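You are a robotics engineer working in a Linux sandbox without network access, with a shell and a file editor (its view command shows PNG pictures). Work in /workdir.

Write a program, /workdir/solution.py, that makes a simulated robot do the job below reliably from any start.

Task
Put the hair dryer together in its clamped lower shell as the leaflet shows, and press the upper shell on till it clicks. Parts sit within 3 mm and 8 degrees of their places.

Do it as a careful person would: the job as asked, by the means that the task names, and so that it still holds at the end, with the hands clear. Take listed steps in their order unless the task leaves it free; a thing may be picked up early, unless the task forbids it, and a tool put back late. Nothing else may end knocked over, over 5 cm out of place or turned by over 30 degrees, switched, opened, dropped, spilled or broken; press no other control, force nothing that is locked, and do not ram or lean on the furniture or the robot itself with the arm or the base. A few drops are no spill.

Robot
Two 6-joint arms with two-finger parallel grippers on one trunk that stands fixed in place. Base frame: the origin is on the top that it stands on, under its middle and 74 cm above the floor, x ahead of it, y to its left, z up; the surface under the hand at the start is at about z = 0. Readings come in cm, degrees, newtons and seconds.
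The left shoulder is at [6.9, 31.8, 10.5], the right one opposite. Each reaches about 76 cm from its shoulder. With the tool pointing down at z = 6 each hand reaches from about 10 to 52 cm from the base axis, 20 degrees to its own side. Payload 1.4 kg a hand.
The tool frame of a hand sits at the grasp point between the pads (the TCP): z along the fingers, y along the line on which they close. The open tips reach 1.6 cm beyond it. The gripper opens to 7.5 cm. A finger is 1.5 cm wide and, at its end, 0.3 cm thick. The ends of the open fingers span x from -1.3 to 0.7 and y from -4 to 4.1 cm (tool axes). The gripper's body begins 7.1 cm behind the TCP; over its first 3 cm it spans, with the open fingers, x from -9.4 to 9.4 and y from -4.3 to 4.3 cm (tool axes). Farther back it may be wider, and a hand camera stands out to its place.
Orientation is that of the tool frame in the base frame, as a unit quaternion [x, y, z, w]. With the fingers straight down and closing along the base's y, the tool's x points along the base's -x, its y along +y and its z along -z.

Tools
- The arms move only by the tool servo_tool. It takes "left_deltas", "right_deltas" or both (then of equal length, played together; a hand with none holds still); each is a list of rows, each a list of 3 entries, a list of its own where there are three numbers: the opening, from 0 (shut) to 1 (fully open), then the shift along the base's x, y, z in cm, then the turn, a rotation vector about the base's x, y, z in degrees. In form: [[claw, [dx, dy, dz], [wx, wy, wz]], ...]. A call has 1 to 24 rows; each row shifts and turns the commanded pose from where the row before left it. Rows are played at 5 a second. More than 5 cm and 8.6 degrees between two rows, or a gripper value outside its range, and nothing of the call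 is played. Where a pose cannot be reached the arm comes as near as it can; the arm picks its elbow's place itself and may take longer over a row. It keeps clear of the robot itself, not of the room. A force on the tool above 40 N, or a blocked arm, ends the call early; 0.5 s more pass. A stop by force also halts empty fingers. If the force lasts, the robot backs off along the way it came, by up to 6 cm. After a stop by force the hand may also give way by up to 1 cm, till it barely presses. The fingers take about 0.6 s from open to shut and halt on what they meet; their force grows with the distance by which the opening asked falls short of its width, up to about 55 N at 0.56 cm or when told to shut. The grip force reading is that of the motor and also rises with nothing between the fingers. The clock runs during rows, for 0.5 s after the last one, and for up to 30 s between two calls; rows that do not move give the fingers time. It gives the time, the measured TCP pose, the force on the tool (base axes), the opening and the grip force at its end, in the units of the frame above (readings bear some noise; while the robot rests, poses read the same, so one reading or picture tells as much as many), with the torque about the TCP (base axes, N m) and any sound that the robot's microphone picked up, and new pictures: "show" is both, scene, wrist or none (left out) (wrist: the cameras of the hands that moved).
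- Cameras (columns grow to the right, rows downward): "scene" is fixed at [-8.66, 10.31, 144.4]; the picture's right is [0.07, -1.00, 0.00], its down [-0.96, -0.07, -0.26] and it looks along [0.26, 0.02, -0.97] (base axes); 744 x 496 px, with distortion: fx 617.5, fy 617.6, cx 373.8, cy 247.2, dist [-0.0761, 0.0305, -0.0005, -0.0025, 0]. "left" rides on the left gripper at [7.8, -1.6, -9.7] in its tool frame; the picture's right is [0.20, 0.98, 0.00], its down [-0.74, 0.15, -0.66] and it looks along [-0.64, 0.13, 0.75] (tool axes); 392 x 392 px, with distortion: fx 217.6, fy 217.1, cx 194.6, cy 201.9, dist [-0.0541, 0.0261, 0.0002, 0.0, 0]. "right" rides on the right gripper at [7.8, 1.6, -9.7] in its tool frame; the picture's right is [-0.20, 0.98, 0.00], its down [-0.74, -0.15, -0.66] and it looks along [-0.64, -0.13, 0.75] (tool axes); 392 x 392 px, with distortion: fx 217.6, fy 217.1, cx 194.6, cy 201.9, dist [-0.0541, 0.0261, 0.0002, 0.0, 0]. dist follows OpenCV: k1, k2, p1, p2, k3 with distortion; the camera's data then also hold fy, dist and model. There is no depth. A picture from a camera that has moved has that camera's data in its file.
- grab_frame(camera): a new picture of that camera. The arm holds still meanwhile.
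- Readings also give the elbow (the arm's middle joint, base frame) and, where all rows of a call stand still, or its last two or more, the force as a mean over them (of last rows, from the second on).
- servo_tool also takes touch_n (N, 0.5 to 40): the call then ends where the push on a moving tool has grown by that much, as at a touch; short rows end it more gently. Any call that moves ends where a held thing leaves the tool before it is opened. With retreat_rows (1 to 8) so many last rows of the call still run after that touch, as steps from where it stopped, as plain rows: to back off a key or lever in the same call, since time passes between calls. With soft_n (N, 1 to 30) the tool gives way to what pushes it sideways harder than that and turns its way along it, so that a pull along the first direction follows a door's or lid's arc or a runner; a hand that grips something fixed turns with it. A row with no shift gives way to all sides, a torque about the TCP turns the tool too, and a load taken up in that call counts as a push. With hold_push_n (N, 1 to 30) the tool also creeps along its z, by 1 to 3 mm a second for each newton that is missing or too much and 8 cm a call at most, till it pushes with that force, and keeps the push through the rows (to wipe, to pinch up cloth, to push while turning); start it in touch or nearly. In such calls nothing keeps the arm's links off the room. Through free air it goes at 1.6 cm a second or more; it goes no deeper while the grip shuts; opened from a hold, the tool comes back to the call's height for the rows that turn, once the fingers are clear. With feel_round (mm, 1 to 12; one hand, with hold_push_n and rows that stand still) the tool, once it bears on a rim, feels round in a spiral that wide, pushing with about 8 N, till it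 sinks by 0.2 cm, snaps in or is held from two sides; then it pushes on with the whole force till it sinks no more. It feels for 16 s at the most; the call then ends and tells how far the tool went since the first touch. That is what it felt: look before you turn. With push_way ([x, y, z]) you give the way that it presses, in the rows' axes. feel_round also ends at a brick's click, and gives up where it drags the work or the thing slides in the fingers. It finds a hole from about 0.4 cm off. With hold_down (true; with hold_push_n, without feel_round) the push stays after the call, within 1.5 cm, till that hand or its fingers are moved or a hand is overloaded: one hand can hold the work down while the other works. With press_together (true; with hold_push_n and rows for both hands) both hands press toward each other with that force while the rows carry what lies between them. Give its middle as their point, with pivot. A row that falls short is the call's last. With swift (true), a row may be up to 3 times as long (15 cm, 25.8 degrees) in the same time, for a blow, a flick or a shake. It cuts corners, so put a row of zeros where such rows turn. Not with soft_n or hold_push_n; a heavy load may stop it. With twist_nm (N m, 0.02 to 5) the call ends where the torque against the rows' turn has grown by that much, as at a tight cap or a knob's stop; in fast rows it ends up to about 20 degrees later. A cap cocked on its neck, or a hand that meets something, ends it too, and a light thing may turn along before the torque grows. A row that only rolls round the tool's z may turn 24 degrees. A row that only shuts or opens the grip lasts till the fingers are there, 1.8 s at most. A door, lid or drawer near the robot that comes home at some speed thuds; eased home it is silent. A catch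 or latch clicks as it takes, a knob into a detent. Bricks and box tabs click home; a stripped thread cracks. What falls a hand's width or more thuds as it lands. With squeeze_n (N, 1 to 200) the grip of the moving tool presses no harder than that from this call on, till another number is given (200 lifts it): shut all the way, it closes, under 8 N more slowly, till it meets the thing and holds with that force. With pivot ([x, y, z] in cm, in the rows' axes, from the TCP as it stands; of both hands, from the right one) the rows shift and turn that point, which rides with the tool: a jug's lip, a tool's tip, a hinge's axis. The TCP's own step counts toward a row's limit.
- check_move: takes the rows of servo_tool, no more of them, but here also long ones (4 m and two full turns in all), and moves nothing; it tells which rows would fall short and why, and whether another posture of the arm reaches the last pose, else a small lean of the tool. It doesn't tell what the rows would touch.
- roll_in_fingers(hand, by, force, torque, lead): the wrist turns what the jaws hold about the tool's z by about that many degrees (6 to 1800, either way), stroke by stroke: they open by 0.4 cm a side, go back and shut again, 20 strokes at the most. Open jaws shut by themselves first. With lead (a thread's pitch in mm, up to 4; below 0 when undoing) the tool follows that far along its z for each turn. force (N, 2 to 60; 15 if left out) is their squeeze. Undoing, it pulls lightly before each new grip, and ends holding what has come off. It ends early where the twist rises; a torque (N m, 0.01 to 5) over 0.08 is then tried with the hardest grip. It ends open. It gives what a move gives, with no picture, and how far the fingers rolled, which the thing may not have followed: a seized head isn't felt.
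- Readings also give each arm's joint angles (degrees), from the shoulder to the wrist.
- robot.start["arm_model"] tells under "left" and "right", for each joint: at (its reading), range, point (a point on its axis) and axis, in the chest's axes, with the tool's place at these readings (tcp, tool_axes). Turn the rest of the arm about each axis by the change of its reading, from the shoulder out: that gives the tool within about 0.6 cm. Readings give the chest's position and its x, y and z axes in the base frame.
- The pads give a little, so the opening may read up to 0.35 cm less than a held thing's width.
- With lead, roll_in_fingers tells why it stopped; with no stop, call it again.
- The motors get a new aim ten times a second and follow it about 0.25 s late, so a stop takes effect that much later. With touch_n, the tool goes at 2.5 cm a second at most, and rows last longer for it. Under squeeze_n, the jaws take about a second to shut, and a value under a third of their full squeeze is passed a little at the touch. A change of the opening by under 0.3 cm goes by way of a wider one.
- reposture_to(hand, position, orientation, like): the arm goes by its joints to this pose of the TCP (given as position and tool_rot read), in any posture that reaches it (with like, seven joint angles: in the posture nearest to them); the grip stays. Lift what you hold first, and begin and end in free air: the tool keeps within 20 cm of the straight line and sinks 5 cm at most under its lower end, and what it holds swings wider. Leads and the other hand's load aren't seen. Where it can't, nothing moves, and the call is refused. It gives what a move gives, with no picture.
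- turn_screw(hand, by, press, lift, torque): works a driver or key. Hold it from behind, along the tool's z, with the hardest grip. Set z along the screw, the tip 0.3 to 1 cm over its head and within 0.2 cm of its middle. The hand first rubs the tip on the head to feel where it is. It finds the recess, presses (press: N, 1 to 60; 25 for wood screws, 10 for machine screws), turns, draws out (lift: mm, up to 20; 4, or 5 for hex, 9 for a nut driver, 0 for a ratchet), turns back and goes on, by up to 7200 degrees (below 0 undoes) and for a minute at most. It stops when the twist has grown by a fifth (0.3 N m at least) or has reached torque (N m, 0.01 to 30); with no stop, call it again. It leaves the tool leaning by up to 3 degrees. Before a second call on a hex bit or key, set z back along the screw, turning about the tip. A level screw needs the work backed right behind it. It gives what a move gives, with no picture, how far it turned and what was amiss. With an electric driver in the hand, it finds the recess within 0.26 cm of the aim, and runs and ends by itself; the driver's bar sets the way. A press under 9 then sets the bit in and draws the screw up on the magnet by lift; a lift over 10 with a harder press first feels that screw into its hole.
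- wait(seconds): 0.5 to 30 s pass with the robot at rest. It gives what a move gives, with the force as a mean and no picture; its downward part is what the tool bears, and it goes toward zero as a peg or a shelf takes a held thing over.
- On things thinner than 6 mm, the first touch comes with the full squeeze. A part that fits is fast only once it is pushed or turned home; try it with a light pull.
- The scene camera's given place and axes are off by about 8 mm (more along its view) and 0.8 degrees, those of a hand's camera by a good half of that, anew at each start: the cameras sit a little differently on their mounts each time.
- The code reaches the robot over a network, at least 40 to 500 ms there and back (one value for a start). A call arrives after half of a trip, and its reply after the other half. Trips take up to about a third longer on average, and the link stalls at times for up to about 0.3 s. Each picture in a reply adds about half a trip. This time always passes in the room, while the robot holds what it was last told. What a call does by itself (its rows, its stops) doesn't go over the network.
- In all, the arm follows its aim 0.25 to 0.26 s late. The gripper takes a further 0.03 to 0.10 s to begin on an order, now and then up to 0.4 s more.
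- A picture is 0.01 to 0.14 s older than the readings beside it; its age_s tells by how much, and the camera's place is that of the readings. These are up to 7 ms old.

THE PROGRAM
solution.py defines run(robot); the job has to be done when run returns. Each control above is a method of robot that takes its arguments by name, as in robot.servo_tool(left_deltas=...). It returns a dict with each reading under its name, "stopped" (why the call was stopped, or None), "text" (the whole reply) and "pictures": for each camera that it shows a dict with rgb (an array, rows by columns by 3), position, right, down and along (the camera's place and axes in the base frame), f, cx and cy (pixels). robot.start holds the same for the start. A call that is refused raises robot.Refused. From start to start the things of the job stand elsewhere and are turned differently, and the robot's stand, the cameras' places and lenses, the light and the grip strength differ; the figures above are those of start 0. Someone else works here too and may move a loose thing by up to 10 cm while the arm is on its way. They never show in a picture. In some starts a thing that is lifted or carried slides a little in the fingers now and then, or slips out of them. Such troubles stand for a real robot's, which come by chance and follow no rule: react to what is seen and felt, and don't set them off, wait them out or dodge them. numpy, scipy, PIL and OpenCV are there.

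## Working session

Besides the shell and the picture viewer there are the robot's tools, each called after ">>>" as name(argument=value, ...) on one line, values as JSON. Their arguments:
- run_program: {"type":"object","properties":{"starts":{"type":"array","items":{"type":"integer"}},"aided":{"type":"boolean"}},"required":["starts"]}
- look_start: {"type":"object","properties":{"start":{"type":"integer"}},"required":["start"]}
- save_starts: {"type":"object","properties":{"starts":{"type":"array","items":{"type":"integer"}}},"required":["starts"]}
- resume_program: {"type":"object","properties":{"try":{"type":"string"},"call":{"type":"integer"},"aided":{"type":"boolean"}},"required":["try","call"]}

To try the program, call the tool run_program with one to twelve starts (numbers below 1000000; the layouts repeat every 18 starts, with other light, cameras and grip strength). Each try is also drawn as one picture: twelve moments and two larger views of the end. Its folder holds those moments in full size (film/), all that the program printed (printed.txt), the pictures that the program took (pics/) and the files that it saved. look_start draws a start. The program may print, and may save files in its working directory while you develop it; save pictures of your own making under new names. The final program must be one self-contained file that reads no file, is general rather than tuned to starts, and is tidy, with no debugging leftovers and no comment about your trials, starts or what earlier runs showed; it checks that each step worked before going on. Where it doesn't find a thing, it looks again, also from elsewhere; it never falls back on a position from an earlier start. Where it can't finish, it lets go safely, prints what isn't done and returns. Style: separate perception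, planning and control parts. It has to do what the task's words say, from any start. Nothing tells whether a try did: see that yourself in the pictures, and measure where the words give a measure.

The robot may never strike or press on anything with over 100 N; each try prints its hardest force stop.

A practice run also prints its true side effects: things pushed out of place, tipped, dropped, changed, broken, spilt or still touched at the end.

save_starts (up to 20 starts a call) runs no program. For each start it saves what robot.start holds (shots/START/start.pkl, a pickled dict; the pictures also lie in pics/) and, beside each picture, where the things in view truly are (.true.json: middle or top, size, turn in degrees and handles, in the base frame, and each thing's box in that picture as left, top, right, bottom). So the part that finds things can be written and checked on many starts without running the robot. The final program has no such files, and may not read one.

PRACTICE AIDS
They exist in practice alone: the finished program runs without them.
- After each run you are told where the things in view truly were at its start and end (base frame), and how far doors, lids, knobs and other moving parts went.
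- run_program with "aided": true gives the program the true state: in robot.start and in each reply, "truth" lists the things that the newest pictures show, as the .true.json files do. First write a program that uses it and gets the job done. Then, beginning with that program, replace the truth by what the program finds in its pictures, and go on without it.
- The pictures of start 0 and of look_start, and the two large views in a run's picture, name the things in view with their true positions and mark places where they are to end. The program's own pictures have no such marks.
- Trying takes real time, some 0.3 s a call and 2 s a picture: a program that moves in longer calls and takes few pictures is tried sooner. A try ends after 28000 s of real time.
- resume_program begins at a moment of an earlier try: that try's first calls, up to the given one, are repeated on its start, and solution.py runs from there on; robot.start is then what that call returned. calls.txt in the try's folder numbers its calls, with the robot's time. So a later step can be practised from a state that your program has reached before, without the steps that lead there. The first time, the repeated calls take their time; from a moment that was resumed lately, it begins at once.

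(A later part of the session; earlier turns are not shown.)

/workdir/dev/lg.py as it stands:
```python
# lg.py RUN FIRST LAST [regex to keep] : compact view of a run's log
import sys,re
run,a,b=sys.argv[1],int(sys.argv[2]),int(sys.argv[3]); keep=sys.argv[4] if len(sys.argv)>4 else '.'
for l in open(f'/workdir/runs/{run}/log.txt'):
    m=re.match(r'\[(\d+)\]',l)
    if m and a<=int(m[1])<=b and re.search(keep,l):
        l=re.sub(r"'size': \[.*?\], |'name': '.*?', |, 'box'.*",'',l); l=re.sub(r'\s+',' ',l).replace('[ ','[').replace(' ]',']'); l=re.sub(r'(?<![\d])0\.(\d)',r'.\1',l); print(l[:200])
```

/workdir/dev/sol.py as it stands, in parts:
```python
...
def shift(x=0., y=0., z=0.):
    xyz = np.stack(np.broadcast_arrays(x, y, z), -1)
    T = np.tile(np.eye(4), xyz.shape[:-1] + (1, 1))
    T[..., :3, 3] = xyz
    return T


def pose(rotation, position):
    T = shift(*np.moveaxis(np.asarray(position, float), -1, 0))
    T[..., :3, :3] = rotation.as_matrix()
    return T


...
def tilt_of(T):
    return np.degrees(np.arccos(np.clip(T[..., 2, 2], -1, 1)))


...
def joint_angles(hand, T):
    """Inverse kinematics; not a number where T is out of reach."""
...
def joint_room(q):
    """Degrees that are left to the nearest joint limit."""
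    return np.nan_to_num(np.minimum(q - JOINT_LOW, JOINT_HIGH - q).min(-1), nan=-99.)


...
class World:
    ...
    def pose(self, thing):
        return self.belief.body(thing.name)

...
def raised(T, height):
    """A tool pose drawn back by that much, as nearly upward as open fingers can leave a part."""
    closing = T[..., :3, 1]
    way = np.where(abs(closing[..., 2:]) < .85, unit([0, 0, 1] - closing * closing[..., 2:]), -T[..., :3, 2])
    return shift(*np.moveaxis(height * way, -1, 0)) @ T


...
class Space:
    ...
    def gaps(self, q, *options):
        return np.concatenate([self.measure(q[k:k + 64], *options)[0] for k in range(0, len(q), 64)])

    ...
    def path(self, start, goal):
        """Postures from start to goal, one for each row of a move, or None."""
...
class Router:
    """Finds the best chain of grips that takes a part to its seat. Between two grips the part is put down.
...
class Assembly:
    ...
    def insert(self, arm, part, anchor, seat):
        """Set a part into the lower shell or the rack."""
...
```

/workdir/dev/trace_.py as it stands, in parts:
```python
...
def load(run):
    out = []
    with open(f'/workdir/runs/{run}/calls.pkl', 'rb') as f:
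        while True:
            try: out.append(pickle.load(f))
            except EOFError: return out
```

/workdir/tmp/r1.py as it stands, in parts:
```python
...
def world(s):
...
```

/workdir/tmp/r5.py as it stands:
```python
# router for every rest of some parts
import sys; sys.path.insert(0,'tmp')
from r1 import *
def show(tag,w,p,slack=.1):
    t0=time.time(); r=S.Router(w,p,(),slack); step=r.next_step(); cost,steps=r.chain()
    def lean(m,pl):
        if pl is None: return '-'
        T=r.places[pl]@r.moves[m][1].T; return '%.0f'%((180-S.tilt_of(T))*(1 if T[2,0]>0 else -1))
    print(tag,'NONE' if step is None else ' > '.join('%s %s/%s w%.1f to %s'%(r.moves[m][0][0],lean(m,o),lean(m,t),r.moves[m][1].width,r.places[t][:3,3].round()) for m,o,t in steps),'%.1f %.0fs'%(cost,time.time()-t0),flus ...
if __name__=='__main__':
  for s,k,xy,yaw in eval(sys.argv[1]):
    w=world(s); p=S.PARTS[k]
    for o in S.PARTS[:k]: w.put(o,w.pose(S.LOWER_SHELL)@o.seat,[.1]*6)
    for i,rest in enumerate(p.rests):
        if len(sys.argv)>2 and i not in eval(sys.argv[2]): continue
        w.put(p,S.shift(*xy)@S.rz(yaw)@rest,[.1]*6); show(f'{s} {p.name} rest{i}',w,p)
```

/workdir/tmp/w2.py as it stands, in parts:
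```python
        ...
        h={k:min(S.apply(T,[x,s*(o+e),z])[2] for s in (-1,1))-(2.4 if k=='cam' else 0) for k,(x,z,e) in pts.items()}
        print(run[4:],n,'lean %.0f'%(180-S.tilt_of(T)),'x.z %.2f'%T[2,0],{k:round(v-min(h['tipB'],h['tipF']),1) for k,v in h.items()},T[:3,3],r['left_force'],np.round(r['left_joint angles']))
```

>>> run_program(starts=[39,42,48,46,52,27], aided=true)

```text
start 39: the program ran to its end; ended at 259 s after 159 calls; force stops 0; side effects: none; picture: runs/024_start39/film.png
truly, at the start (base frame, cm): nozzle grille middle [31.5, 29.0, 3.0], turned -90.0 degrees; lint filter middle [32.5, 34.0, 4.1], turned -90.0 degrees; intake grille middle [32.5, 39.0, 4.1], turned -90.0 degrees; heater coil middle [58.8, 39.3, 2.6], turned -152.0 degrees; fan motor middle [35.1, 48.3, 3.6], turned -72.0 degrees; cool-air button middle [40.9, 1.4, 1.6], turned 32.0 degrees; heat switch middle [15.3, -42.5, 1.6], turned 168.0 degrees; speed switch middle [55.0, -13.9, 1.6], turned 51.0 degrees; capacitor middle [44.6, -6.9, 1.1], turned -20.0 degrees; cord sleeve middle [41.4, -44.9, 1.2], turned -86.0 degrees; upper dryer shell middle [40.1, -25.5, 2.2], turned -90.0 degrees; leaflet middle [60.4, 10.7, 13.3], turned -91.0 degrees
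truly, at the end (base frame, cm): nozzle grille middle [31.5, 29.0, 3.0], turned -90.0 degrees; lint filter middle [32.5, 34.0, 4.1], turned -90.0 degrees; intake grille middle [32.5, 39.0, 4.1], turned -90.0 degrees; heater coil middle [58.8, 39.3, 2.6], turned -152.0 degrees; fan motor middle [35.1, 48.3, 3.6], turned -72.0 degrees; cool-air button middle [40.9, 1.4, 1.6], turned 32.0 degrees; heat switch middle [15.3, -42.5, 1.6], turned 168.0 degrees; speed switch middle [55.0, -13.9, 1.6], turned 51.0 degrees; capacitor middle [44.6, -6.9, 1.1], turned -20.0 degrees; cord sleeve middle [24.2, 9.3, 5.2], turned -90.0 degrees; upper dryer shell middle [40.1, -25.5, 2.2], turned -90.0 degrees; leaflet middle [60.4, 10.7, 13.3], turned -91.0 degrees
cord sleeve: let go
cord sleeve: let go
cord sleeve: let go
cord sleeve: let go
fitted ['cord s']
calls 159 cpu 50 s robot time 259.3 MB 213

start 42: the program ran to its end; ended at 1526 s after 331 calls; force stops 0; side effects: none; picture: runs/024_start42/film.png
truly, at the start (base frame, cm): nozzle grille middle [31.5, 39.0, 3.0], turned -90.0 degrees; lint filter middle [32.5, 44.0, 4.1], turned -90.0 degrees; intake grille middle [32.5, 49.0, 4.1], turned -90.0 degrees; heater coil middle [32.6, 26.6, 3.2], turned 177.0 degrees; fan motor middle [44.7, 56.8, 3.6], turned 40.0 degrees; cool-air button middle [32.4, -36.4, 1.6], turned -142.0 degrees; heat switch middle [18.3, 21.6, 1.6], turned -144.0 degrees; speed switch middle [27.5, -34.2, 1.6], turned -160.0 degrees; capacitor middle [37.9, 7.6, 1.1], turned -71.0 degrees; cord sleeve middle [15.8, -29.0, 1.2], turned 107.0 degrees; upper dryer shell middle [51.7, -19.1, 2.2], turned -4.0 degrees; clean sled middle [30.0, 91.0, 1.6], turned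 -90.0 degrees; taped drive lid middle [42.1, 87.0, 2.5], turned -90.0 degrees
truly, at the end (base frame, cm): intake grille middle [32.5, 49.0, 4.1], turned -90.0 degrees; heater coil middle [32.6, 26.6, 3.2], turned 177.0 degrees; fan motor middle [44.7, 56.8, 3.6], turned 40.0 degrees; cool-air button middle [32.4, -36.4, 1.6], turned -142.0 degrees; heat switch middle [18.3, 21.6, 1.6], turned -144.0 degrees; speed switch middle [27.5, -34.2, 1.6], turned -160.0 degrees; capacitor middle [37.9, 7.6, 1.1], turned -71.0 degrees; upper dryer shell middle [51.7, -19.1, 2.2], turned -4.0 degrees; leaflet middle [61.4, 19.3, 13.3], turned -89.0 degrees
cord sleeve: let go
cord sleeve: the cord sleeve was not found
cord sleeve: the cord sleeve was not found
cord sleeve: the cord sleeve was not found
cord sleeve: the cord sleeve was not found
cord sleeve: the cord sleeve was not found
cord sleeve: the cord sleeve was not found
cord sleeve: the cord sleeve was not found
GAVE UP the cord sleeve could not be fitted
fitted []
calls 331 cpu 821 s robot time 1525.6 MB 422

start 48: the program ran to its end; ended at 418 s after 207 calls; force stops 0; side effects: none; picture: runs/024_start48/film.png
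truly, at the start (base frame, cm): nozzle grille middle [31.5, 39.0, 3.0], turned -90.0 degrees; lint filter middle [32.5, 44.0, 4.1], turned -90.0 degrees; intake grille middle [32.5, 49.0, 4.1], turned -90.0 degrees; heater coil middle [55.7, 49.1, 2.6], turned -82.0 degrees; fan motor middle [44.0, 50.6, 4.1], turned -90.0 degrees; cool-air button middle [34.1, 7.8, 1.6], turned -17.0 degrees; heat switch middle [40.2, 9.4, 1.6], turned 33.0 degrees; speed switch middle [43.8, 4.7, 1.6], turned -107.0 degrees; capacitor middle [18.2, 12.5, 1.1], turned -29.0 degrees; cord sleeve middle [18.2, -14.8, 1.2], turned 160.0 degrees; upper dryer shell middle [50.2, -17.8, 2.3], turned -3.0 degrees; clean sled middle [30.0, 91.0, 1.6], turned -90.0 degrees; taped drive lid middle [42.1, 87.0, 2.5], turned -90.0 degrees
truly, at the end (base frame, cm): nozzle grille middle [31.5, 39.0, 3.0], turned -90.0 degrees; lint filter middle [32.5, 44.0, 4.1], turned -90.0 degrees; intake grille middle [32.5, 49.0, 4.1], turned -90.0 degrees; heater coil middle [55.7, 49.1, 2.6], turned -82.0 degrees; fan motor middle [44.0, 50.6, 4.1], turned -90.0 degrees; cool-air button middle [34.1, 7.8, 1.6], turned -17.0 degrees; heat switch middle [40.2, 9.4, 1.6], turned 33.0 degrees; speed switch middle [43.8, 4.7, 1.6], turned -107.0 degrees; capacitor middle [18.2, 12.5, 1.1], turned -29.0 degrees; cord sleeve middle [24.2, 19.4, 5.2], turned -90.0 degrees; upper dryer shell middle [50.2, -17.8, 2.3], turned -3.0 degrees; leaflet middle [60.8, 20.3, 13.3], turned -92.0 degrees
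   [43] heard: thud
cord sleeve: let go
cord sleeve: let go
   [96] STOPPED stopped in row 5 (left hand): the held thing left the tool; the commanded pose is now the measured one
cord sleeve: let go
cord sleeve: let go
fitted ['cord s']
calls 207 cpu 56 s robot time 417.7 MB 243

start 46: the program ran to its end; ended at 339 s after 199 calls; force stops 0; side effects: none; picture: runs/024_start46/film.png
truly, at the start (base frame, cm): nozzle grille middle [26.5, 44.0, 3.0], turned -90.0 degrees; lint filter middle [27.5, 49.0, 4.1], turned -90.0 degrees; intake grille middle [27.5, 54.0, 4.1], turned -90.0 degrees; heater coil middle [12.1, 46.7, 2.6], turned -170.0 degrees; fan motor middle [30.1, 64.2, 3.6], turned -117.0 degrees; cool-air button middle [20.2, 15.9, 1.6], turned 132.0 degrees; heat switch middle [24.3, 4.3, 1.6], turned 63.0 degrees; speed switch middle [40.7, 8.8, 1.6], turned 62.0 degrees; capacitor middle [31.9, -23.8, 1.4], turned -20.0 degrees; cord sleeve middle [16.8, -20.2, 1.2], turned 153.0 degrees; upper dryer shell middle [54.6, -13.0, 2.1], turned 99.0 degrees; leaflet middle [57.5, 23.4, 13.3], turned -91.0 degrees
truly, at the end (base frame, cm): nozzle grille middle [26.5, 44.0, 3.0], turned -90.0 degrees; lint filter middle [27.5, 49.0, 4.1], turned -90.0 degrees; intake grille middle [27.5, 54.0, 4.1], turned -90.0 degrees; heater coil middle [12.1, 46.7, 2.6], turned -170.0 degrees; fan motor middle [30.1, 64.2, 3.6], turned -117.0 degrees; cool-air button middle [20.2, 15.9, 1.6], turned 132.0 degrees; heat switch middle [24.3, 4.3, 1.6], turned 63.0 degrees; speed switch middle [40.7, 8.8, 1.6], turned 62.0 degrees; capacitor middle [31.9, -23.8, 1.4], turned -20.0 degrees; cord sleeve middle [19.2, 24.4, 5.2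], turned -92.0 degrees; upper dryer shell middle [54.6, -13.0, 2.1], turned 99.0 degrees; leaflet middle [57.5, 23.4, 13.3], turned -91.0 degrees
   [36] heard: thud
cord sleeve: let go
fitted ['cord s']
calls 199 cpu 65 s robot time 338.7 MB 241

start 52: the program ran to its end; ended at 891 s after 259 calls; force stops 0; side effects: none; picture: runs/024_start52/film.png
truly, at the start (base frame, cm): nozzle grille middle [26.5, 34.0, 3.0], turned -90.0 degrees; lint filter middle [27.5, 39.0, 4.1], turned -90.0 degrees; intake grille middle [27.5, 44.0, 4.1], turned -90.0 degrees; heater coil middle [23.5, 23.8, 3.2], turned -132.0 degrees; fan motor middle [16.5, 48.6, 3.6], turned 1.0 degrees; cool-air button middle [18.9, -27.6, 1.6], turned 151.0 degrees; speed switch middle [23.1, -38.3, 1.6], turned 140.0 degrees; capacitor middle [40.8, 4.7, 1.1], turned -28.0 degrees; cord sleeve middle [15.1, -34.3, 1.2], turned 174.0 degrees; upper dryer shell middle [35.1, -20.5, 2.2], turned -90.0 degrees; leaflet middle [56.8, 11.8, 13.3], turned -87.0 degrees
truly, at the end (base frame, cm): nozzle grille middle [26.5, 34.0, 3.0], turned -90.0 degrees; lint filter middle [27.5, 39.0, 4.1], turned -90.0 degrees; intake grille middle [27.5, 44.0, 4.1], turned -90.0 degrees; heater coil middle [23.5, 23.8, 3.2], turned -132.0 degrees; fan motor middle [16.5, 48.6, 3.6], turned 1.0 degrees; cool-air button middle [18.9, -27.6, 1.6], turned 151.0 degrees; heat switch middle [22.7, 3.0, 1.6], turned -21.0 degrees; speed switch middle [23.1, -38.3, 1.6], turned 140.0 degrees; capacitor middle [40.8, 4.7, 1.1], turned -28.0 degrees; cord sleeve middle [15.1, -34.3, 1.2], turned 174.0 degrees; upper dryer shell middle [35.1, -20.5, 2.2], turned -90.0 degrees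; leaflet middle [56.8, 11.8, 13.3], turned -87.0 degrees
cord sleeve: no grip takes the cord sleeve to its place
cord sleeve: no grip takes the cord sleeve to its place
cord sleeve: no grip takes the cord sleeve to its place
cord sleeve: no grip takes the cord sleeve to its place
cord sleeve: the cord sleeve was not found
cord sleeve: the cord sleeve was not found
cord sleeve: the cord sleeve was not found
cord sleeve: the cord sleeve was not found
cord sleeve: no grip takes the cord sleeve to its place
cord sleeve: no grip takes the cord sleeve to its place
cord sleeve: no grip takes the cord sleeve to its place
GAVE UP the cord sleeve could not be fitted
fitted []
calls 259 cpu 324 s robot time 890.9 MB 376

start 27: the program ran to its end; ended at 286 s after 187 calls; force stops 0; side effects: none; picture: runs/024_start27/film.png
truly, at the start (base frame, cm): nozzle grille middle [21.0, 1.5, 3.0], turned 0.0 degrees; lint filter middle [16.0, 2.5, 4.1], turned 0.0 degrees; intake grille middle [11.0, 2.5, 4.1], turned 0.0 degrees; heater coil middle [16.4, 22.8, 2.6], turned 65.0 degrees; fan motor middle [23.1, -13.4, 3.6], turned 96.0 degrees; cool-air button middle [59.3, -17.2, 1.6], turned -42.0 degrees; heat switch middle [44.9, -14.9, 1.6], turned -133.0 degrees; speed switch middle [55.3, 0.0, 1.6], turned 4.0 degrees; capacitor middle [62.3, 9.7, 1.1], turned 115.0 degrees; cord sleeve middle [56.5, 17.9, 1.2], turned 39.0 degrees; upper dryer shell middle [84.9, 15.0, 2.2], turned 136.0 degrees; leaflet middle [43.3, 33.8, 13.3], turned -3.0 degrees
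truly, at the end (base frame, cm): nozzle grille middle [21.0, 1.5, 3.0], turned 0.0 degrees; lint filter middle [16.0, 2.5, 4.1], turned 0.0 degrees; intake grille middle [11.0, 2.5, 4.1], turned 0.0 degrees; heater coil middle [16.4, 22.8, 2.6], turned 65.0 degrees; fan motor middle [23.1, -13.4, 3.6], turned 96.0 degrees; cool-air button middle [59.3, -17.2, 1.6], turned -42.0 degrees; heat switch middle [44.9, -14.9, 1.6], turned -133.0 degrees; speed switch middle [55.3, 0.0, 1.6], turned 4.0 degrees; capacitor middle [62.3, 9.7, 1.1], turned 115.0 degrees; cord sleeve middle [40.6, -5.7, 5.2], turned 0.0 degrees; upper dryer shell middle [84.9, 15.0, 2.2], turned 136.0 degrees; leaflet middle [43.3, 33.8, 13.3], turned -3.0 degrees
cord sleeve: let go
cord sleeve: let go
cord sleeve: let go
cord sleeve: let go
fitted ['cord s']
calls 187 cpu 54 s robot time 286.2 MB 219
```

```bash
cd /workdir; for r in 52 46; do echo == $r; grep -E "LET GO|ROUTE|SETBACK|recognise cord|opening|SURVEY" runs/024_start$r/log.txt | cut -c1-170 | head -44; done; echo == 42; grep -E "LET GO|ROUTE" runs/024_start42/log.txt
```

```text
== 52
[3] SURVEY t None
[16] recognise cord sleeve [16, 14, 12, 9, 7, 5, 3] q1.11 at [ 15.25 -34.41   1.18] y-95 err [ 0.15 -0.11 -0.02] y1 (t0) 1s
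[18] recognise cord sleeve [18] q0.00  8s
[20] recognise cord sleeve [18, 20] q1.09 at [ 15.05 -34.27   1.18] y-95 err [-0.05  0.03 -0.02] y1 (t0) 1s
[20] ROUTE cord sleeve NONE
[20] ROUTE cord sleeve NONE
[24] recognise cord sleeve [24] q1.15 at [ 14.3  -34.42   1.17] y-97 err [-0.8  -0.12 -0.03] y-1 (t0) 0s
[28] recognise cord sleeve [24, 28] q1.05 at [ 13.53 -35.46   1.19] y-96 err [-1.57 -1.16 -0.01] y0 (t0) 1s
[28] ROUTE cord sleeve NONE
[28] ROUTE cord sleeve NONE
[34] recognise cord sleeve [34] q0.00  4s
[36] recognise cord sleeve [34, 36] q1.11 at [ 13.98 -34.62   1.18] y-96 err [-1.12 -0.32 -0.02] y-0 (t0) 1s
[36] ROUTE cord sleeve NONE
[36] ROUTE cord sleeve NONE
[40] recognise cord sleeve [40] q0.00  1s
[42] recognise cord sleeve [40, 42] q1.07 at [ 13.95 -34.5    1.18] y-97 err [-1.15 -0.2  -0.02] y-1 (t0) 1s
[42] ROUTE cord sleeve NONE
[42] ROUTE cord sleeve NONE
[46] recognise cord sleeve [46] q0.00  5s
[50] recognise cord sleeve [46, 50] q0.00  8s
[53] recognise cord sleeve [53] q0.00  5s
[55] recognise cord sleeve [55] q0.00  2s
[57] recognise cord sleeve [55, 57] q0.00  2s
[57] SURVEY t None
[73] recognise cord sleeve [60, 62, 64, 67, 69, 71, 73] q0.00  7s
[75] recognise cord sleeve [75] q0.00  2s
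[78] recognise cord sleeve [75, 78] q0.00  3s
[80] recognise cord sleeve [80] q0.00  3s
[83] recognise cord sleeve [80, 83] q0.00  3s
[86] recognise cord sleeve [86] q0.79 at [ 2.82 37.54  1.28] y-83 err [-12.28  71.84   0.08] y13 (t0) 3s
[88] recognise cord sleeve [86, 88] q0.00  2s
[88] SETBACK the cord sleeve was not found
[93] recognise cord sleeve [93] q0.00  6s
[95] recognise cord sleeve [95] q0.00  2s
[98] recognise cord sleeve [95, 98] q0.00  2s
[98] SURVEY t None
[114] recognise cord sleeve [101, 103, 105, 108, 110, 112, 114] q1.16 at [ 13.77 -34.78   1.18] y-97 err [-1.33 -0.48 -0.02] y-1 (t0) 1s
[117] recognise cord sleeve [117] q0.00  7s
[119] recognise cord sleeve [117, 119] q0.00  12s
[119] SETBACK the cord sleeve was not found
[124] recognise cord sleeve [124] q0.00  5s
[126] recognise cord sleeve [126] q0.00  3s
[129] recognise cord sleeve [126, 129] q0.00  4s
[129] SURVEY t None
== 46
[3] SURVEY t None
[16] recognise cord sleeve [16, 14, 12, 9, 7, 5, 3] q0.88 at [ 17.08 -20.04   1.18] y-116 err [ 0.28  0.16 -0.02] y1 (t0) 2s
[18] recognise cord sleeve [18] q1.01 at [ 17.23 -20.66   1.18] y-116 err [ 0.43 -0.46 -0.02] y1 (t0) 0s
[20] recognise cord sleeve [18, 20] q1.08 at [ 17.46 -20.58   1.18] y-116 err [ 0.66 -0.38 -0.02] y1 (t0) 1s
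[20] ROUTE cord sleeve left lean20 w2.2 to [20. 25.] 0.8 (0s)
[32] opening left 0.00 -> 2.13 grip 34.7
[34] ROUTE cord sleeve left lean20 w2.2 to [20. 25.] 0.3 (0s)
[35] LET GO cord sleeve at [ 22.83 -14.56   9.92]
[36] SETBACK let go
[41] recognise cord sleeve [41] q1.05 at [ 14.21 -12.28   1.01] y-107 err [1.01 0.02 0.01] y-73 (t90) 2s
[43] recognise cord sleeve [41, 43] q1.08 at [ 14.25 -12.29   1.02] y-107 err [1.05 0.01 0.02] y-73 (t90) 2s
[43] ROUTE cord sleeve right lean65 w2.4 to [ 20. -10.] > left lean10 w2.2 to [20. 25.] 7.1 (5s)
[52] opening right 0.00 -> 2.32 grip 30.8
[54] ROUTE cord sleeve right lean65 w2.4 to [ 20. -10.] > left lean10 w2.2 to [20. 25.] 4.8 (1s)
[71] opening right 3.56 -> 3.49 grip 0.1
[73] ROUTE cord sleeve left lean0 w2.2 to [20. 25.] 0.3 (0s)
[93] opening left 0.00 -> 2.28 grip 30.9
[95] ROUTE cord sleeve left lean64 w2.4 to [10. 60.] > left lean10 w2.2 to [20. 25.] 4.4 (0s)
[116] opening left 3.56 -> 3.52 grip 0.0
[118] ROUTE cord sleeve left lean10 w2.2 to [20. 25.] 0.5 (0s)
[131] opening left 0.00 -> 2.4 grip 29.2
[133] ROUTE cord sleeve left lean65 w2.4 to [15. 65.] > left lean10 w2.2 to [20. 25.] 4.2 (0s)
[154] opening left 3.56 -> 3.53 grip 0.0
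[156] ROUTE cord sleeve left lean10 w2.2 to [20. 25.] 0.4 (0s)
[173] opening left 0.00 -> 2.19 grip 26.6
[175] ROUTE cord sleeve left lean9 w2.2 to [20. 25.] 0.1 (0s)
[196] opening left 4.36 -> 4.34 grip 0.2
== 42
[27] ROUTE cord sleeve right lean40 w2.2 to [25.  0.] > left lean0 w2.2 to [24. 20.] 7.3 (2s)
[40] ROUTE cord sleeve right lean39 w2.2 to [25.  0.] > left lean0 w2.2 to [24. 20.] 2.7 (0s)
[41] LET GO cord sleeve at [ 16.86 -28.97   8.37]
```

View /workdir/runs/024_start42/film.png

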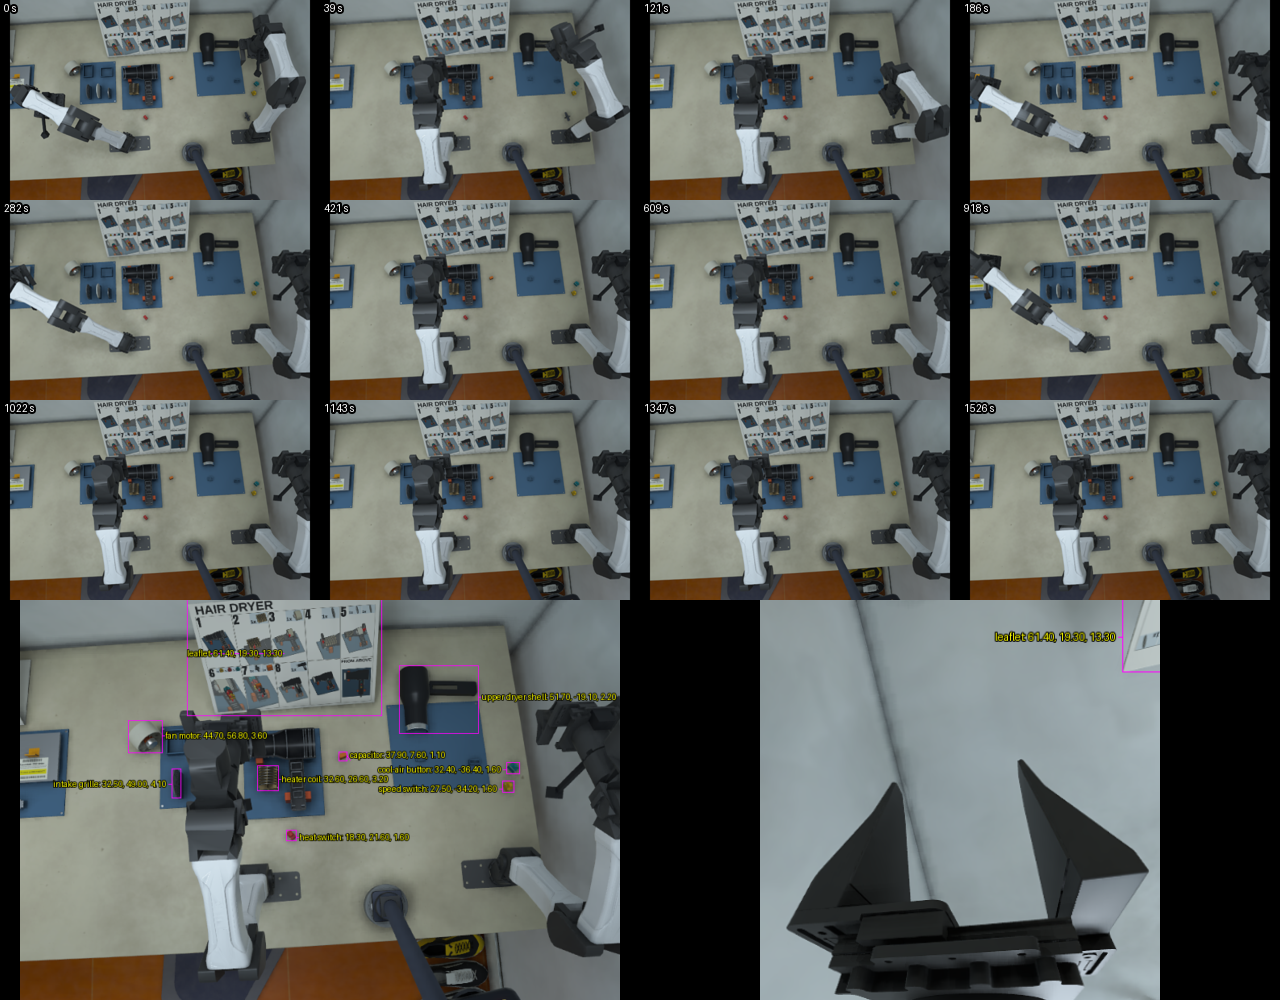

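```bash
cd /workdir; python dev/lg.py 024_start42 38 46 | head -20; python - <<'E'
import sys; sys.path.insert(0,'dev')
import trace_, numpy as np, cv2
C=trace_.load('024_start42'); ims=[]
for n,(name,kw,r) in enumerate(C):
    if 39<=n<=44 and 'right_opening' in r: print(n,r['right_opening'],r['right_position'])
    for t in r.get('truth',[]):
        if t['name']=='cord sleeve' and n>38: print(n,t['centre'],t['tilt'],list(r['pictures']))
    for cam,p in r.get('pictures',{}).items():
        if 39<=n and len(ims)<6 and cam=='right': ims.append(p['rgb'])
cv2.imwrite('tmp/a.png',np.vstack([np.hstack(ims[:3]),np.hstack(ims[3:6])])[...,::-1])
E
grep -h "ROUTE cord" runs/0*_start{16,34}/log.txt | cut -c1-150; ls -d runs/0*_start{16,34}
```

```text
[38] opening right .00 -> 2.12 grip 32.1 
[40] track 40 cord sleeve q1.11 c.95 e.87 n63 d[.05 -.01 .01 -.34 .57 .02] at [16.44 -29. 4.12] y-162 err [.74 .1 -.08] y1 (t1) ev2.8 loc [-.01 -.02 -.09 .12 .56 .08] 
[40] ROUTE cord sleeve right lean39 w2.2 to [25. 0.] > left lean0 w2.2 to [24. 20.] 2.7 (0s) 
[40] PUT_DOWN right cord sleeve t None 
[41] LET GO cord sleeve at [16.86 -28.97 8.37] 
[42] SETBACK let go 
[42] RECOVER t 123.9 
[44] FIND cord sleeve t 126.8 
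[46] recognise cord sleeve [46] q.00 12s 
39 2.12 [16.63, -28.98, 6.07]
39 [15.7, -29.1, 4.2] 1 []
40 [15.7, -29.1, 4.2] 1 ['right']
41 2.12 [16.57, -29.05, 10.27]
41 [16.2, -29.1, 8.4] 17 []
42 0.02 [16.67, -29.02, 10.39]
42 [8.7, -31.8, 1.1] 162 []
43 0.02 [16.68, -29.01, 10.39]
43 [8.7, -31.8, 1.1] 162 []
44 0.02 [16.68, -29.01, 10.4]
44 [8.7, -31.8, 1.1] 162 []
45 [8.7, -31.8, 1.1] 162 []
46 [8.7, -31.8, 1.1] 162 ['right']
47 [8.7, -31.8, 1.1] 162 []
48 [8.7, -31.8, 1.1] 162 ['right']
49 [8.7, -31.8, 1.1] 162 []
50 [8.7, -31.8, 1.1] 162 ['scene']
51 [8.7, -31.8, 1.1] 162 []
52 [8.7, -31.8, 1.1] 162 []
68 [8.7, -31.8, 1.1] 162 ['right']
69 [8.7, -31.8, 1.1] 162 []
104 [8.7, -31.8, 1.1] 162 ['right']
105 [8.7, -31.8, 1.1] 162 []
106 [8.7, -31.8, 1.1] 162 ['right']
107 [8.7, -31.8, 1.1] 162 []
149 [8.7, -31.8, 1.1] 162 ['right']
150 [8.7, -31.8, 1.1] 162 []
151 [8.7, -31.8, 1.1] 162 ['scene']
152 [8.7, -31.8, 1.1] 162 []
153 [8.7, -31.8, 1.1] 162 ['left']
154 [8.7, -31.8, 1.1] 162 []
155 [8.7, -31.8, 1.1] 162 ['left']
156 [8.7, -31.8, 1.1] 162 []
157 [8.7, -31.8, 1.1] 162 ['left']
158 [8.7, -31.8, 1.1] 162 []
159 [8.7, -31.8, 1.1] 162 ['left']
160 [8.7, -31.8, 1.1] 162 []
161 [8.7, -31.8, 1.1] 162 ['left']
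162 [8.7, -31.8, 1.1] 162 []
163 [8.7, -31.8, 1.1] 162 ['left']
164 [8.7, -31.8, 1.1] 162 []
165 [8.7, -31.8, 1.1] 162 []
166 [8.7, -31.8, 1.1] 162 []
167 [8.7, -31.8, 1.1] 162 []
168 [8.7, -31.8, 1.1] 162 ['scene']
169 [8.7, -31.8, 1.1] 162 []
170 [8.7, -31.8, 1.1] 162 []
171 [8.7, -31.8, 1.1] 162 ['left']
172 [8.7, -31.8, 1.1] 162 []
173 [8.7, -31.8, 1.1] 162 ['left']
174 [8.7, -31.8, 1.1] 162 []
175 [8.7, -31.8, 1.1] 162 []
176 [8.7, -31.8, 1.1] 162 []
177 [8.7, -31.8, 1.1] 162 ['left']
178 [8.7, -31.8, 1.1] 162 []
179 [8.7, -31.8, 1.1] 162 ['left']
180 [8.7, -31.8, 1.1] 162 []
181 [8.7, -31.8, 1.1] 162 ['left']
182 [8.7, -31.8, 1.1] 162 []
183 [8.7, -31.8, 1.1] 162 []
184 [8.7, -31.8, 1.1] 162 ['right']
185 [8.7, -31.8, 1.1] 162 []
188 [8.7, -31.8, 1.1] 162 ['right']
189 [8.7, -31.8, 1.1] 162 []
190 [8.7, -31.8, 1.1] 162 ['scene']
191 [8.7, -31.8, 1.1] 162 []
192 [8.7, -31.8, 1.1] 162 ['left']
193 [8.7, -31.8, 1.1] 162 []
194 [8.7, -31.8, 1.1] 162 []
195 [8.7, -31.8, 1.1] 162 ['left']
196 [8.7, -31.8, 1.1] 162 []
197 [8.7, -31.8, 1.1] 162 ['left']
198 [8.7, -31.8, 1.1] 162 []
199 [8.7, -31.8, 1.1] 162 ['left']
200 [8.7, -31.8, 1.1] 162 []
201 [8.7, -31.8, 1.1] 162 []
202 [8.7, -31.8, 1.1] 162 ['left']
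203 [8.7, -31.8, 1.1] 162 []
204 [8.7, -31.8, 1.1] 162 ['left']
205 [8.7, -31.8, 1.1] 162 []
206 [8.7, -31.8, 1.1] 162 []
207 [8.7, -31.8, 1.1] 162 []
208 [8.7, -31.8, 1.1] 162 []
209 [8.7, -31.8, 1.1] 162 ['scene']
210 [8.7, -31.8, 1.1] 162 []
211 [8.7, -31.8, 1.1] 162 []
212 [8.7, -31.8, 1.1] 162 ['left']
213 [8.7, -31.8, 1.1] 162 []
214 [8.7, -31.8, 1.1] 162 ['left']
215 [8.7, -31.8, 1.1] 162 []
216 [8.7, -31.8, 1.1] 162 []
217 [8.7, -31.8, 1.1] 162 ['left']
218 [8.7, -31.8, 1.1] 162 []
219 [8.7, -31.8, 1.1] 162 ['left']
220 [8.7, -31.8, 1.1] 162 []
221 [8.7, -31.8, 1.1] 162 ['left']
222 [8.7, -31.8, 1.1] 162 []
223 [8.7, -31.8, 1.1] 162 []
224 [8.7, -31.8, 1.1] 162 []
227 [8.7, -31.8, 1.1] 162 ['right']
228 [8.7, -31.8, 1.1] 162 []
229 [8.7, -31.8, 1.1] 162 []
267 [8.7, -31.8, 1.1] 162 ['right']
268 [8.7, -31.8, 1.1] 162 []
269 [8.7, -31.8, 1.1] 162 ['right']
270 [8.7, -31.8, 1.1] 162 []
271 [8.7, -31.8, 1.1] 162 ['right']
272 [8.7, -31.8, 1.1] 162 []
273 [8.7, -31.8, 1.1] 162 ['scene']
274 [8.7, -31.8, 1.1] 162 []
275 [8.7, -31.8, 1.1] 162 ['left']
276 [8.7, -31.8, 1.1] 162 []
277 [8.7, -31.8, 1.1] 162 ['left']
278 [8.7, -31.8, 1.1] 162 []
279 [8.7, -31.8, 1.1] 162 ['left']
280 [8.7, -31.8, 1.1] 162 []
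281 [8.7, -31.8, 1.1] 162 ['left']
282 [8.7, -31.8, 1.1] 162 []
283 [8.7, -31.8, 1.1] 162 ['left']
284 [8.7, -31.8, 1.1] 162 []
285 [8.7, -31.8, 1.1] 162 []
286 [8.7, -31.8, 1.1] 162 ['left']
287 [8.7, -31.8, 1.1] 162 []
288 [8.7, -31.8, 1.1] 162 []
289 [8.7, -31.8, 1.1] 162 []
290 [8.7, -31.8, 1.1] 162 []
291 [8.7, -31.8, 1.1] 162 ['scene']
292 [8.7, -31.8, 1.1] 162 []
293 [8.7, -31.8, 1.1] 162 []
294 [8.7, -31.8, 1.1] 162 ['left']
295 [8.7, -31.8, 1.1] 162 []
296 [8.7, -31.8, 1.1] 162 ['left']
297 [8.7, -31.8, 1.1] 162 []
298 [8.7, -31.8, 1.1] 162 ['left']
299 [8.7, -31.8, 1.1] 162 []
300 [8.7, -31.8, 1.1] 162 ['left']
301 [8.7, -31.8, 1.1] 162 []
302 [8.7, -31.8, 1.1] 162 ['left']
303 [8.7, -31.8, 1.1] 162 []
304 [8.7, -31.8, 1.1] 162 []
305 [8.7, -31.8, 1.1] 162 ['right']
306 [8.7, -31.8, 1.1] 162 []
309 [8.7, -31.8, 1.1] 162 ['right']
310 [8.7, -31.8, 1.1] 162 []
311 [8.7, -31.8, 1.1] 162 ['scene']
312 [8.7, -31.8, 1.1] 162 []
313 [8.7, -31.8, 1.1] 162 ['left']
314 [8.7, -31.8, 1.1] 162 []
315 [8.7, -31.8, 1.1] 162 ['left']
316 [8.7, -31.8, 1.1] 162 []
317 [8.7, -31.8, 1.1] 162 []
[458] ROUTE cord sleeve NONE
[465] ROUTE cord sleeve NONE
runs/014_start34
runs/016_start16
runs/017_start16
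```

View /workdir/tmp/a.png

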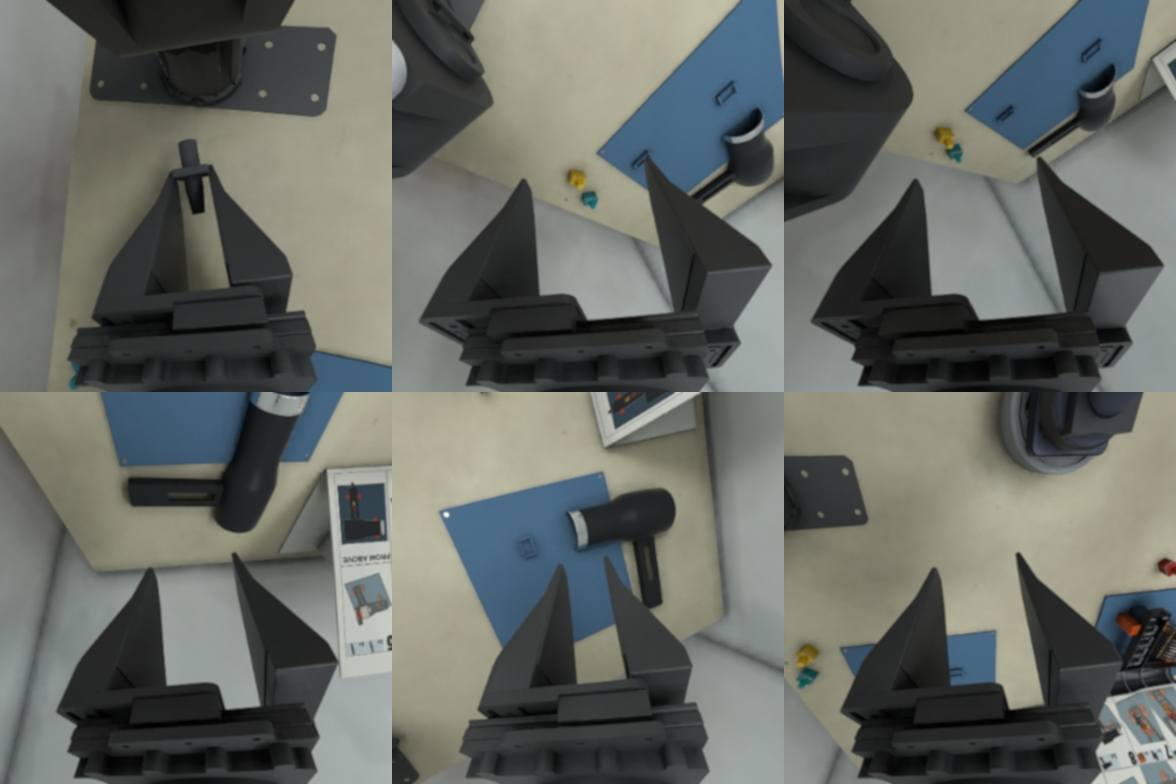

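```bash
cd /workdir; for r in 014_start34 016_start16 017_start16; do echo $r; tail -4 runs/$r/printed.txt | cut -c1-200; done; cat > tmp/r7.py <<'E'
import sys; sys.path.insert(0,'tmp')
from r5 import *
p=S.PARTS[9]; w=world(16)
for o in S.PARTS[:9]: w.put(o,w.pose(S.LOWER_SHELL)@o.seat,[.1]*6)
for xy in [(15.1,-34.3),(14,-34.5),(16,-34)]:
    w.put(p,S.shift(*xy)@S.rz(-96)@p.rests[0],[.1]*6); show(f'{xy}',w,p)
w.put(p,S.shift(15.1,-34.3)@S.rz(-96)@p.rests[0],[.1]*6)
r=S.Router(w,p); o=r.origins
for m,(hand,g) in enumerate(r.moves):
    T=w.pose(p)@g.T; q=S.joint_angles(hand,np.array([T,S.raised(T,3.5)])); room=S.joint_room(q)
    if room.min()>-3 and 180-S.tilt_of(T)<85: print(hand,g.width,'%.1f'%g.cost,'lean %.0f'%(180-S.tilt_of(T)),'q',q[0].round(),'room',room.round(1),'gap',r.spaces[hand].gaps(q,g.width,.15).round(2),r.costs[m,o])
E
python tmp/r7.py | cut -c1-170 | head -70
```

```text
014_start34
cord sleeve: no clear path for the right hand
cord sleeve: no clear path for the right hand
Not done: the cord sleeve could not be fitted. Parts that are not in their places: cord sleeve, upper shell.
calls 479 cpu 133 s robot time 740.4 MB 272
016_start16
cool-air button: the cool-air button was not found
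cool-air button: the cool-air button was not found
Not done: the cool-air button could not be fitted. Parts that are not in their places: cool-air button, heat switch, speed switch, capacitor, cord sleeve, upper shell.
calls 692 cpu 136 s robot time 1039.3 MB 345
017_start16
heater coil: the heater coil was not found
heater coil: the heater coil was not found
Not done: the heater coil could not be fitted. Parts that are not in their places: heater coil, fan motor, nozzle grille, lint filter, intake grille, cool-air button, heat switch, speed switch, capaci
calls 247 cpu 892 s robot time 1343.8 MB 352
(15.1, -34.3) r 10/10 w2.2 to [20. -5.  1.] > l -0/-0 w2.2 to [20. 14.  5.] 11.1 3s
(14, -34.5) NONE inf 3s
(16, -34) r 40/40 w2.2 to [25. -5.  1.] > l -0/-0 w2.2 to [20. 14.  5.] 4.1 3s
left 2.16 0.0 lean 80 q [ -77.   50.    6. -136.  -19.   -3.] room [41.7 47.1] gap [-7.8 -4.3] [inf]
left 2.16 0.0 lean 70 q [ -77.   48.   -1. -116.  -17.   -7.] room [61.9 63.6] gap [-5.24 -1.74] [inf]
left 2.16 0.0 lean 60 q [-78.  49. -12. -95. -15.  -9.] room [53.5 50.3] gap [-2.57 -0.61] [inf]
left 2.16 0.0 lean 50 q [-79.  54. -31. -73. -13. -11.] room [35.4 29.8] gap [-1.96 -0.68] [0.94]
left 2.16 0.0 lean 47 q [-79.  57. -38. -65. -12. -12.] room [27.8 20.6] gap [-2.   -0.77] [0.84]
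left 2.16 0.0 lean 43 q [-80.  63. -52. -53. -11. -12.] room [13.9 -1.9] gap [-1.97 -0.86] [inf]
left 2.16 0.2 lean 80 q [ -77.   51.    6. -136.  -19.   -3.] room [42.1 47.5] gap [-7.86 -4.36] [inf]
left 2.16 0.2 lean 70 q [ -78.   48.   -2. -116.  -17.   -7.] room [62.2 62.7] gap [-5.35 -1.85] [inf]
left 2.16 0.2 lean 60 q [-78.  50. -13. -95. -15.  -9.] room [52.6 49.4] gap [-2.72 -0.68] [inf]
left 2.16 0.2 lean 50 q [-79.  55. -32. -72. -13. -11.] room [34.4 28.8] gap [-2.07 -0.86] [1.14]
left 2.16 0.2 lean 47 q [-79.  58. -39. -65. -12. -12.] room [26.7 19.4] gap [-2.09 -0.96] [1.04]
left 2.16 0.4 lean 80 q [ -77.   52.    4. -135.  -19.   -3.] room [42.9 48.2] gap [-7.95 -4.45] [inf]
left 2.16 0.4 lean 70 q [ -78.   50.   -3. -115.  -17.   -6.] room [62.7 61. ] gap [-5.54 -2.04] [inf]
left 2.16 0.4 lean 60 q [-78.  51. -15. -95. -15.  -9.] room [50.9 47.7] gap [-2.99 -0.82] [inf]
left 2.16 0.4 lean 50 q [-79.  57. -33. -72. -13. -11.] room [32.5 26.8] gap [-2.21 -1.18] [inf]
left 2.16 0.4 lean 47 q [-79.  60. -41. -64. -12. -11.] room [24.7 17.1] gap [-2.22 -1.27] [1.25]
right 2.16 0.0 lean 30 q [   7.  -38.   62.  -17.  -29. -105.] room [13.   5.9] gap [-1.16  0.13] [0.76]
right 2.16 0.0 lean 20 q [-12. -43.  62. -21. -20. -83.] room [19.3 11.2] gap [-1.23  0.45] [0.26]
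right 2.16 0.0 lean 10 q [-31. -40.  61. -25.  -9. -65.] room [22.5 14.3] gap [-0.86  0.91] [0.09]
right 2.16 0.0 lean 0 q [-45. -33.  59. -26.  -0. -51.] room [24.  15.2] gap [-0.16  1.39] [0.04]
right 2.16 0.0 lean 10 q [-55. -23.  57. -26.   7. -41.] room [24.3 14.9] gap [-0.24 -0.24] [0.08]
right 2.16 0.0 lean 20 q [-62. -11.  54. -26.  11. -33.] room [23.6 13.9] gap [-3.33 -3.33] [0.21]
right 2.16 0.0 lean 30 q [-66.   0.  50. -24.  14. -27.] room [22.  12.4] gap [-5.81 -5.81] [0.42]
right 2.16 0.0 lean 40 q [-69.  12.  46. -22.  17. -21.] room [19.6 10.5] gap [-7.88 -7.88] [0.74]
right 2.16 0.0 lean 43 q [-70.  15.  45. -21.  18. -20.] room [18.8  9.8] gap [-8.78 -8.78] [0.85]
right 2.16 0.0 lean 47 q [-71.  20.  44. -20.  18. -18.] room [17.6  8.9] gap [-9.88 -9.88] [inf]
right 2.16 0.0 lean 50 q [-71.  23.  42. -19.  19. -17.] room [16.6  8.2] gap [-10.63 -10.63] [inf]
right 2.16 0.0 lean 60 q [-72.  34.  38. -15.  20. -12.] room [12.9  5.5] gap [-12.69 -12.69] [inf]
right 2.16 0.0 lean 70 q [-73.  45.  34. -11.  22.  -8.] room [8.8 2.5] gap [-13.98 -13.98] [inf]
right 2.16 0.0 lean 80 q [-73.  56.  30.  -6.  23.  -4.] room [ 4.3 -0.8] gap [-14.46 -14.46] [inf]
right 2.16 0.0 lean 10 q [-19. -40.  61. -18.  10. 103.] room [14.6  7.9] gap [-0.82  0.82] [0.3]
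right 2.16 0.0 lean 0 q [  0. -41.  62. -21.  -0.  84.] room [18.6 10.3] gap [-1.    0.61] [0.14]
right 2.16 0.0 lean 10 q [ 18. -36.  63. -22.  -9.  66.] room [20.4 11.3] gap [-0.76  0.49] [0.15]
right 2.16 0.0 lean 20 q [ 31. -27.  63. -24. -16.  51.] room [21.9 11.8] gap [-1.05  0.48] [0.25]
right 2.16 0.0 lean 30 q [ 40. -14.  62. -25. -20.  40.] room [23.2 12.4] gap [-0.93  0.21] [0.42]
right 2.16 0.0 lean 40 q [ 46.  -0.  60. -26. -23.  31.] room [24.1 13. ] gap [-0.39  0.13] [0.67]
right 2.16 0.0 lean 43 q [ 47.   4.  59. -26. -24.  29.] room [24.2 13.2] gap [-0.15  0.16] [0.76]
right 2.16 0.0 lean 47 q [ 49.   9.  58. -26. -25.  26.] room [24.1 13.4] gap [-0.56  0.24] [inf]
right 2.16 0.0 lean 50 q [ 49.  13.  57. -26. -26.  24.] room [24.  13.4] gap [-1.18  0.32] [inf]
right 2.16 0.0 lean 60 q [ 52.  27.  54. -25. -28.  18.] room [22.8 13.3] gap [-3.2  -0.63] [inf]
right 2.16 0.0 lean 70 q [ 53.  40.  50. -22. -29.  12.] room [20.4 12.4] gap [-5.52 -2.02] [inf]
right 2.16 0.0 lean 80 q [ 53.  52.  45. -19. -30.   6.] room [16.9 10.6] gap [-9.16 -5.66] [inf]
right 2.16 0.2 lean 30 q [   6.  -38.   62.  -18.  -29. -104.] room [14.   6.8] gap [-1.2  -0.05] [0.88]
right 2.16 0.2 lean 20 q [-13. -43.  62. -22. -20. -83.] room [20.2 12. ] gap [-1.28  0.26] [0.44]
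right 2.16 0.2 lean 10 q [-31. -40.  61. -25.  -9. -64.] room [23.4 15. ] gap [-0.92  0.74] [0.28]
right 2.16 0.2 lean 0 q [-45. -33.  60. -27.  -0. -51.] room [24.9 15.9] gap [-0.23  1.31] [0.24]
right 2.16 0.2 lean 10 q [-55. -23.  57. -27.   7. -41.] room [25.1 15.6] gap [-0.18 -0.18] [0.28]
right 2.16 0.2 lean 20 q [-61. -11.  54. -26.  11. -33.] room [24.4 14.6] gap [-3.22 -3.22] [0.4]
right 2.16 0.2 lean 30 q [-66.   0.  51. -25.  15. -27.] room [22.8 13.1] gap [-5.66 -5.66] [0.61]
right 2.16 0.2 lean 40 q [-69.  12.  47. -22.  17. -21.] room [20.4 11.2] gap [-7.68 -7.68] [0.91]
right 2.16 0.2 lean 43 q [-70.  16.  46. -22.  18. -20.] room [19.5 10.5] gap [-8.56 -8.56] [1.03]
right 2.16 0.2 lean 47 q [-70.  20.  44. -20.  18. -18.] room [18.3  9.6] gap [-9.65 -9.65] [inf]
right 2.16 0.2 lean 50 q [-71.  23.  43. -19.  19. -17.] room [17.3  8.8] gap [-10.39 -10.39] [inf]
right 2.16 0.2 lean 60 q [-72.  34.  39. -16.  21. -12.] room [13.6  6.1] gap [-12.42 -12.42] [inf]
right 2.16 0.2 lean 70 q [-73.  45.  35. -11.  22.  -8.] room [9.5 3.1] gap [-13.69 -13.69] [inf]
right 2.16 0.2 lean 80 q [-73.  55.  31.  -7.  23.  -4.] room [ 4.9 -0.2] gap [-14.15 -14.15] [inf]
right 2.16 0.2 lean 10 q [-19. -40.  61. -19.  10. 103.] room [14.9  8.6] gap [-0.94  0.7 ] [0.46]
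right 2.16 0.2 lean 0 q [  0. -41.  63. -21.  -0.  84.] room [19.4 11. ] gap [-1.08  0.51] [0.32]
right 2.16 0.2 lean 10 q [ 18. -36.  64. -23.  -9.  66.] room [21.2 12. ] gap [-0.82  0.42] [0.33]
right 2.16 0.2 lean 20 q [ 31. -26.  63. -25. -16.  52.] room [21.6 12.6] gap [-1.09  0.33] [0.43]
right 2.16 0.2 lean 30 q [ 40. -14.  62. -26. -21.  40.] room [22.6 13.2] gap [-0.96  0.04] [0.61]
right 2.16 0.2 lean 40 q [ 45.  -0.  60. -27. -24.  32.] room [24.5 13.8] gap [-0.43 -0.03] [0.86]
right 2.16 0.2 lean 43 q [ 47.   4.  60. -27. -24.  29.] room [25.1 14. ] gap [-0.2 -0. ] [0.95]
right 2.16 0.2 lean 47 q [ 48.   9.  59. -27. -25.  26.] room [25.  14.1] gap [-0.76  0.07] [inf]
right 2.16 0.2 lean 50 q [ 49.  13.  58. -27. -26.  24.] room [24.9 14.2] gap [-1.37  0.16] [inf]
right 2.16 0.2 lean 60 q [ 51.  27.  54. -26. -28.  18.] room [23.6 14. ] gap [-3.35 -0.54] [inf]
right 2.16 0.2 lean 70 q [ 52.  40.  50. -23. -29.  12.] room [21.1 13.1] gap [-5.62 -2.12] [inf]
```

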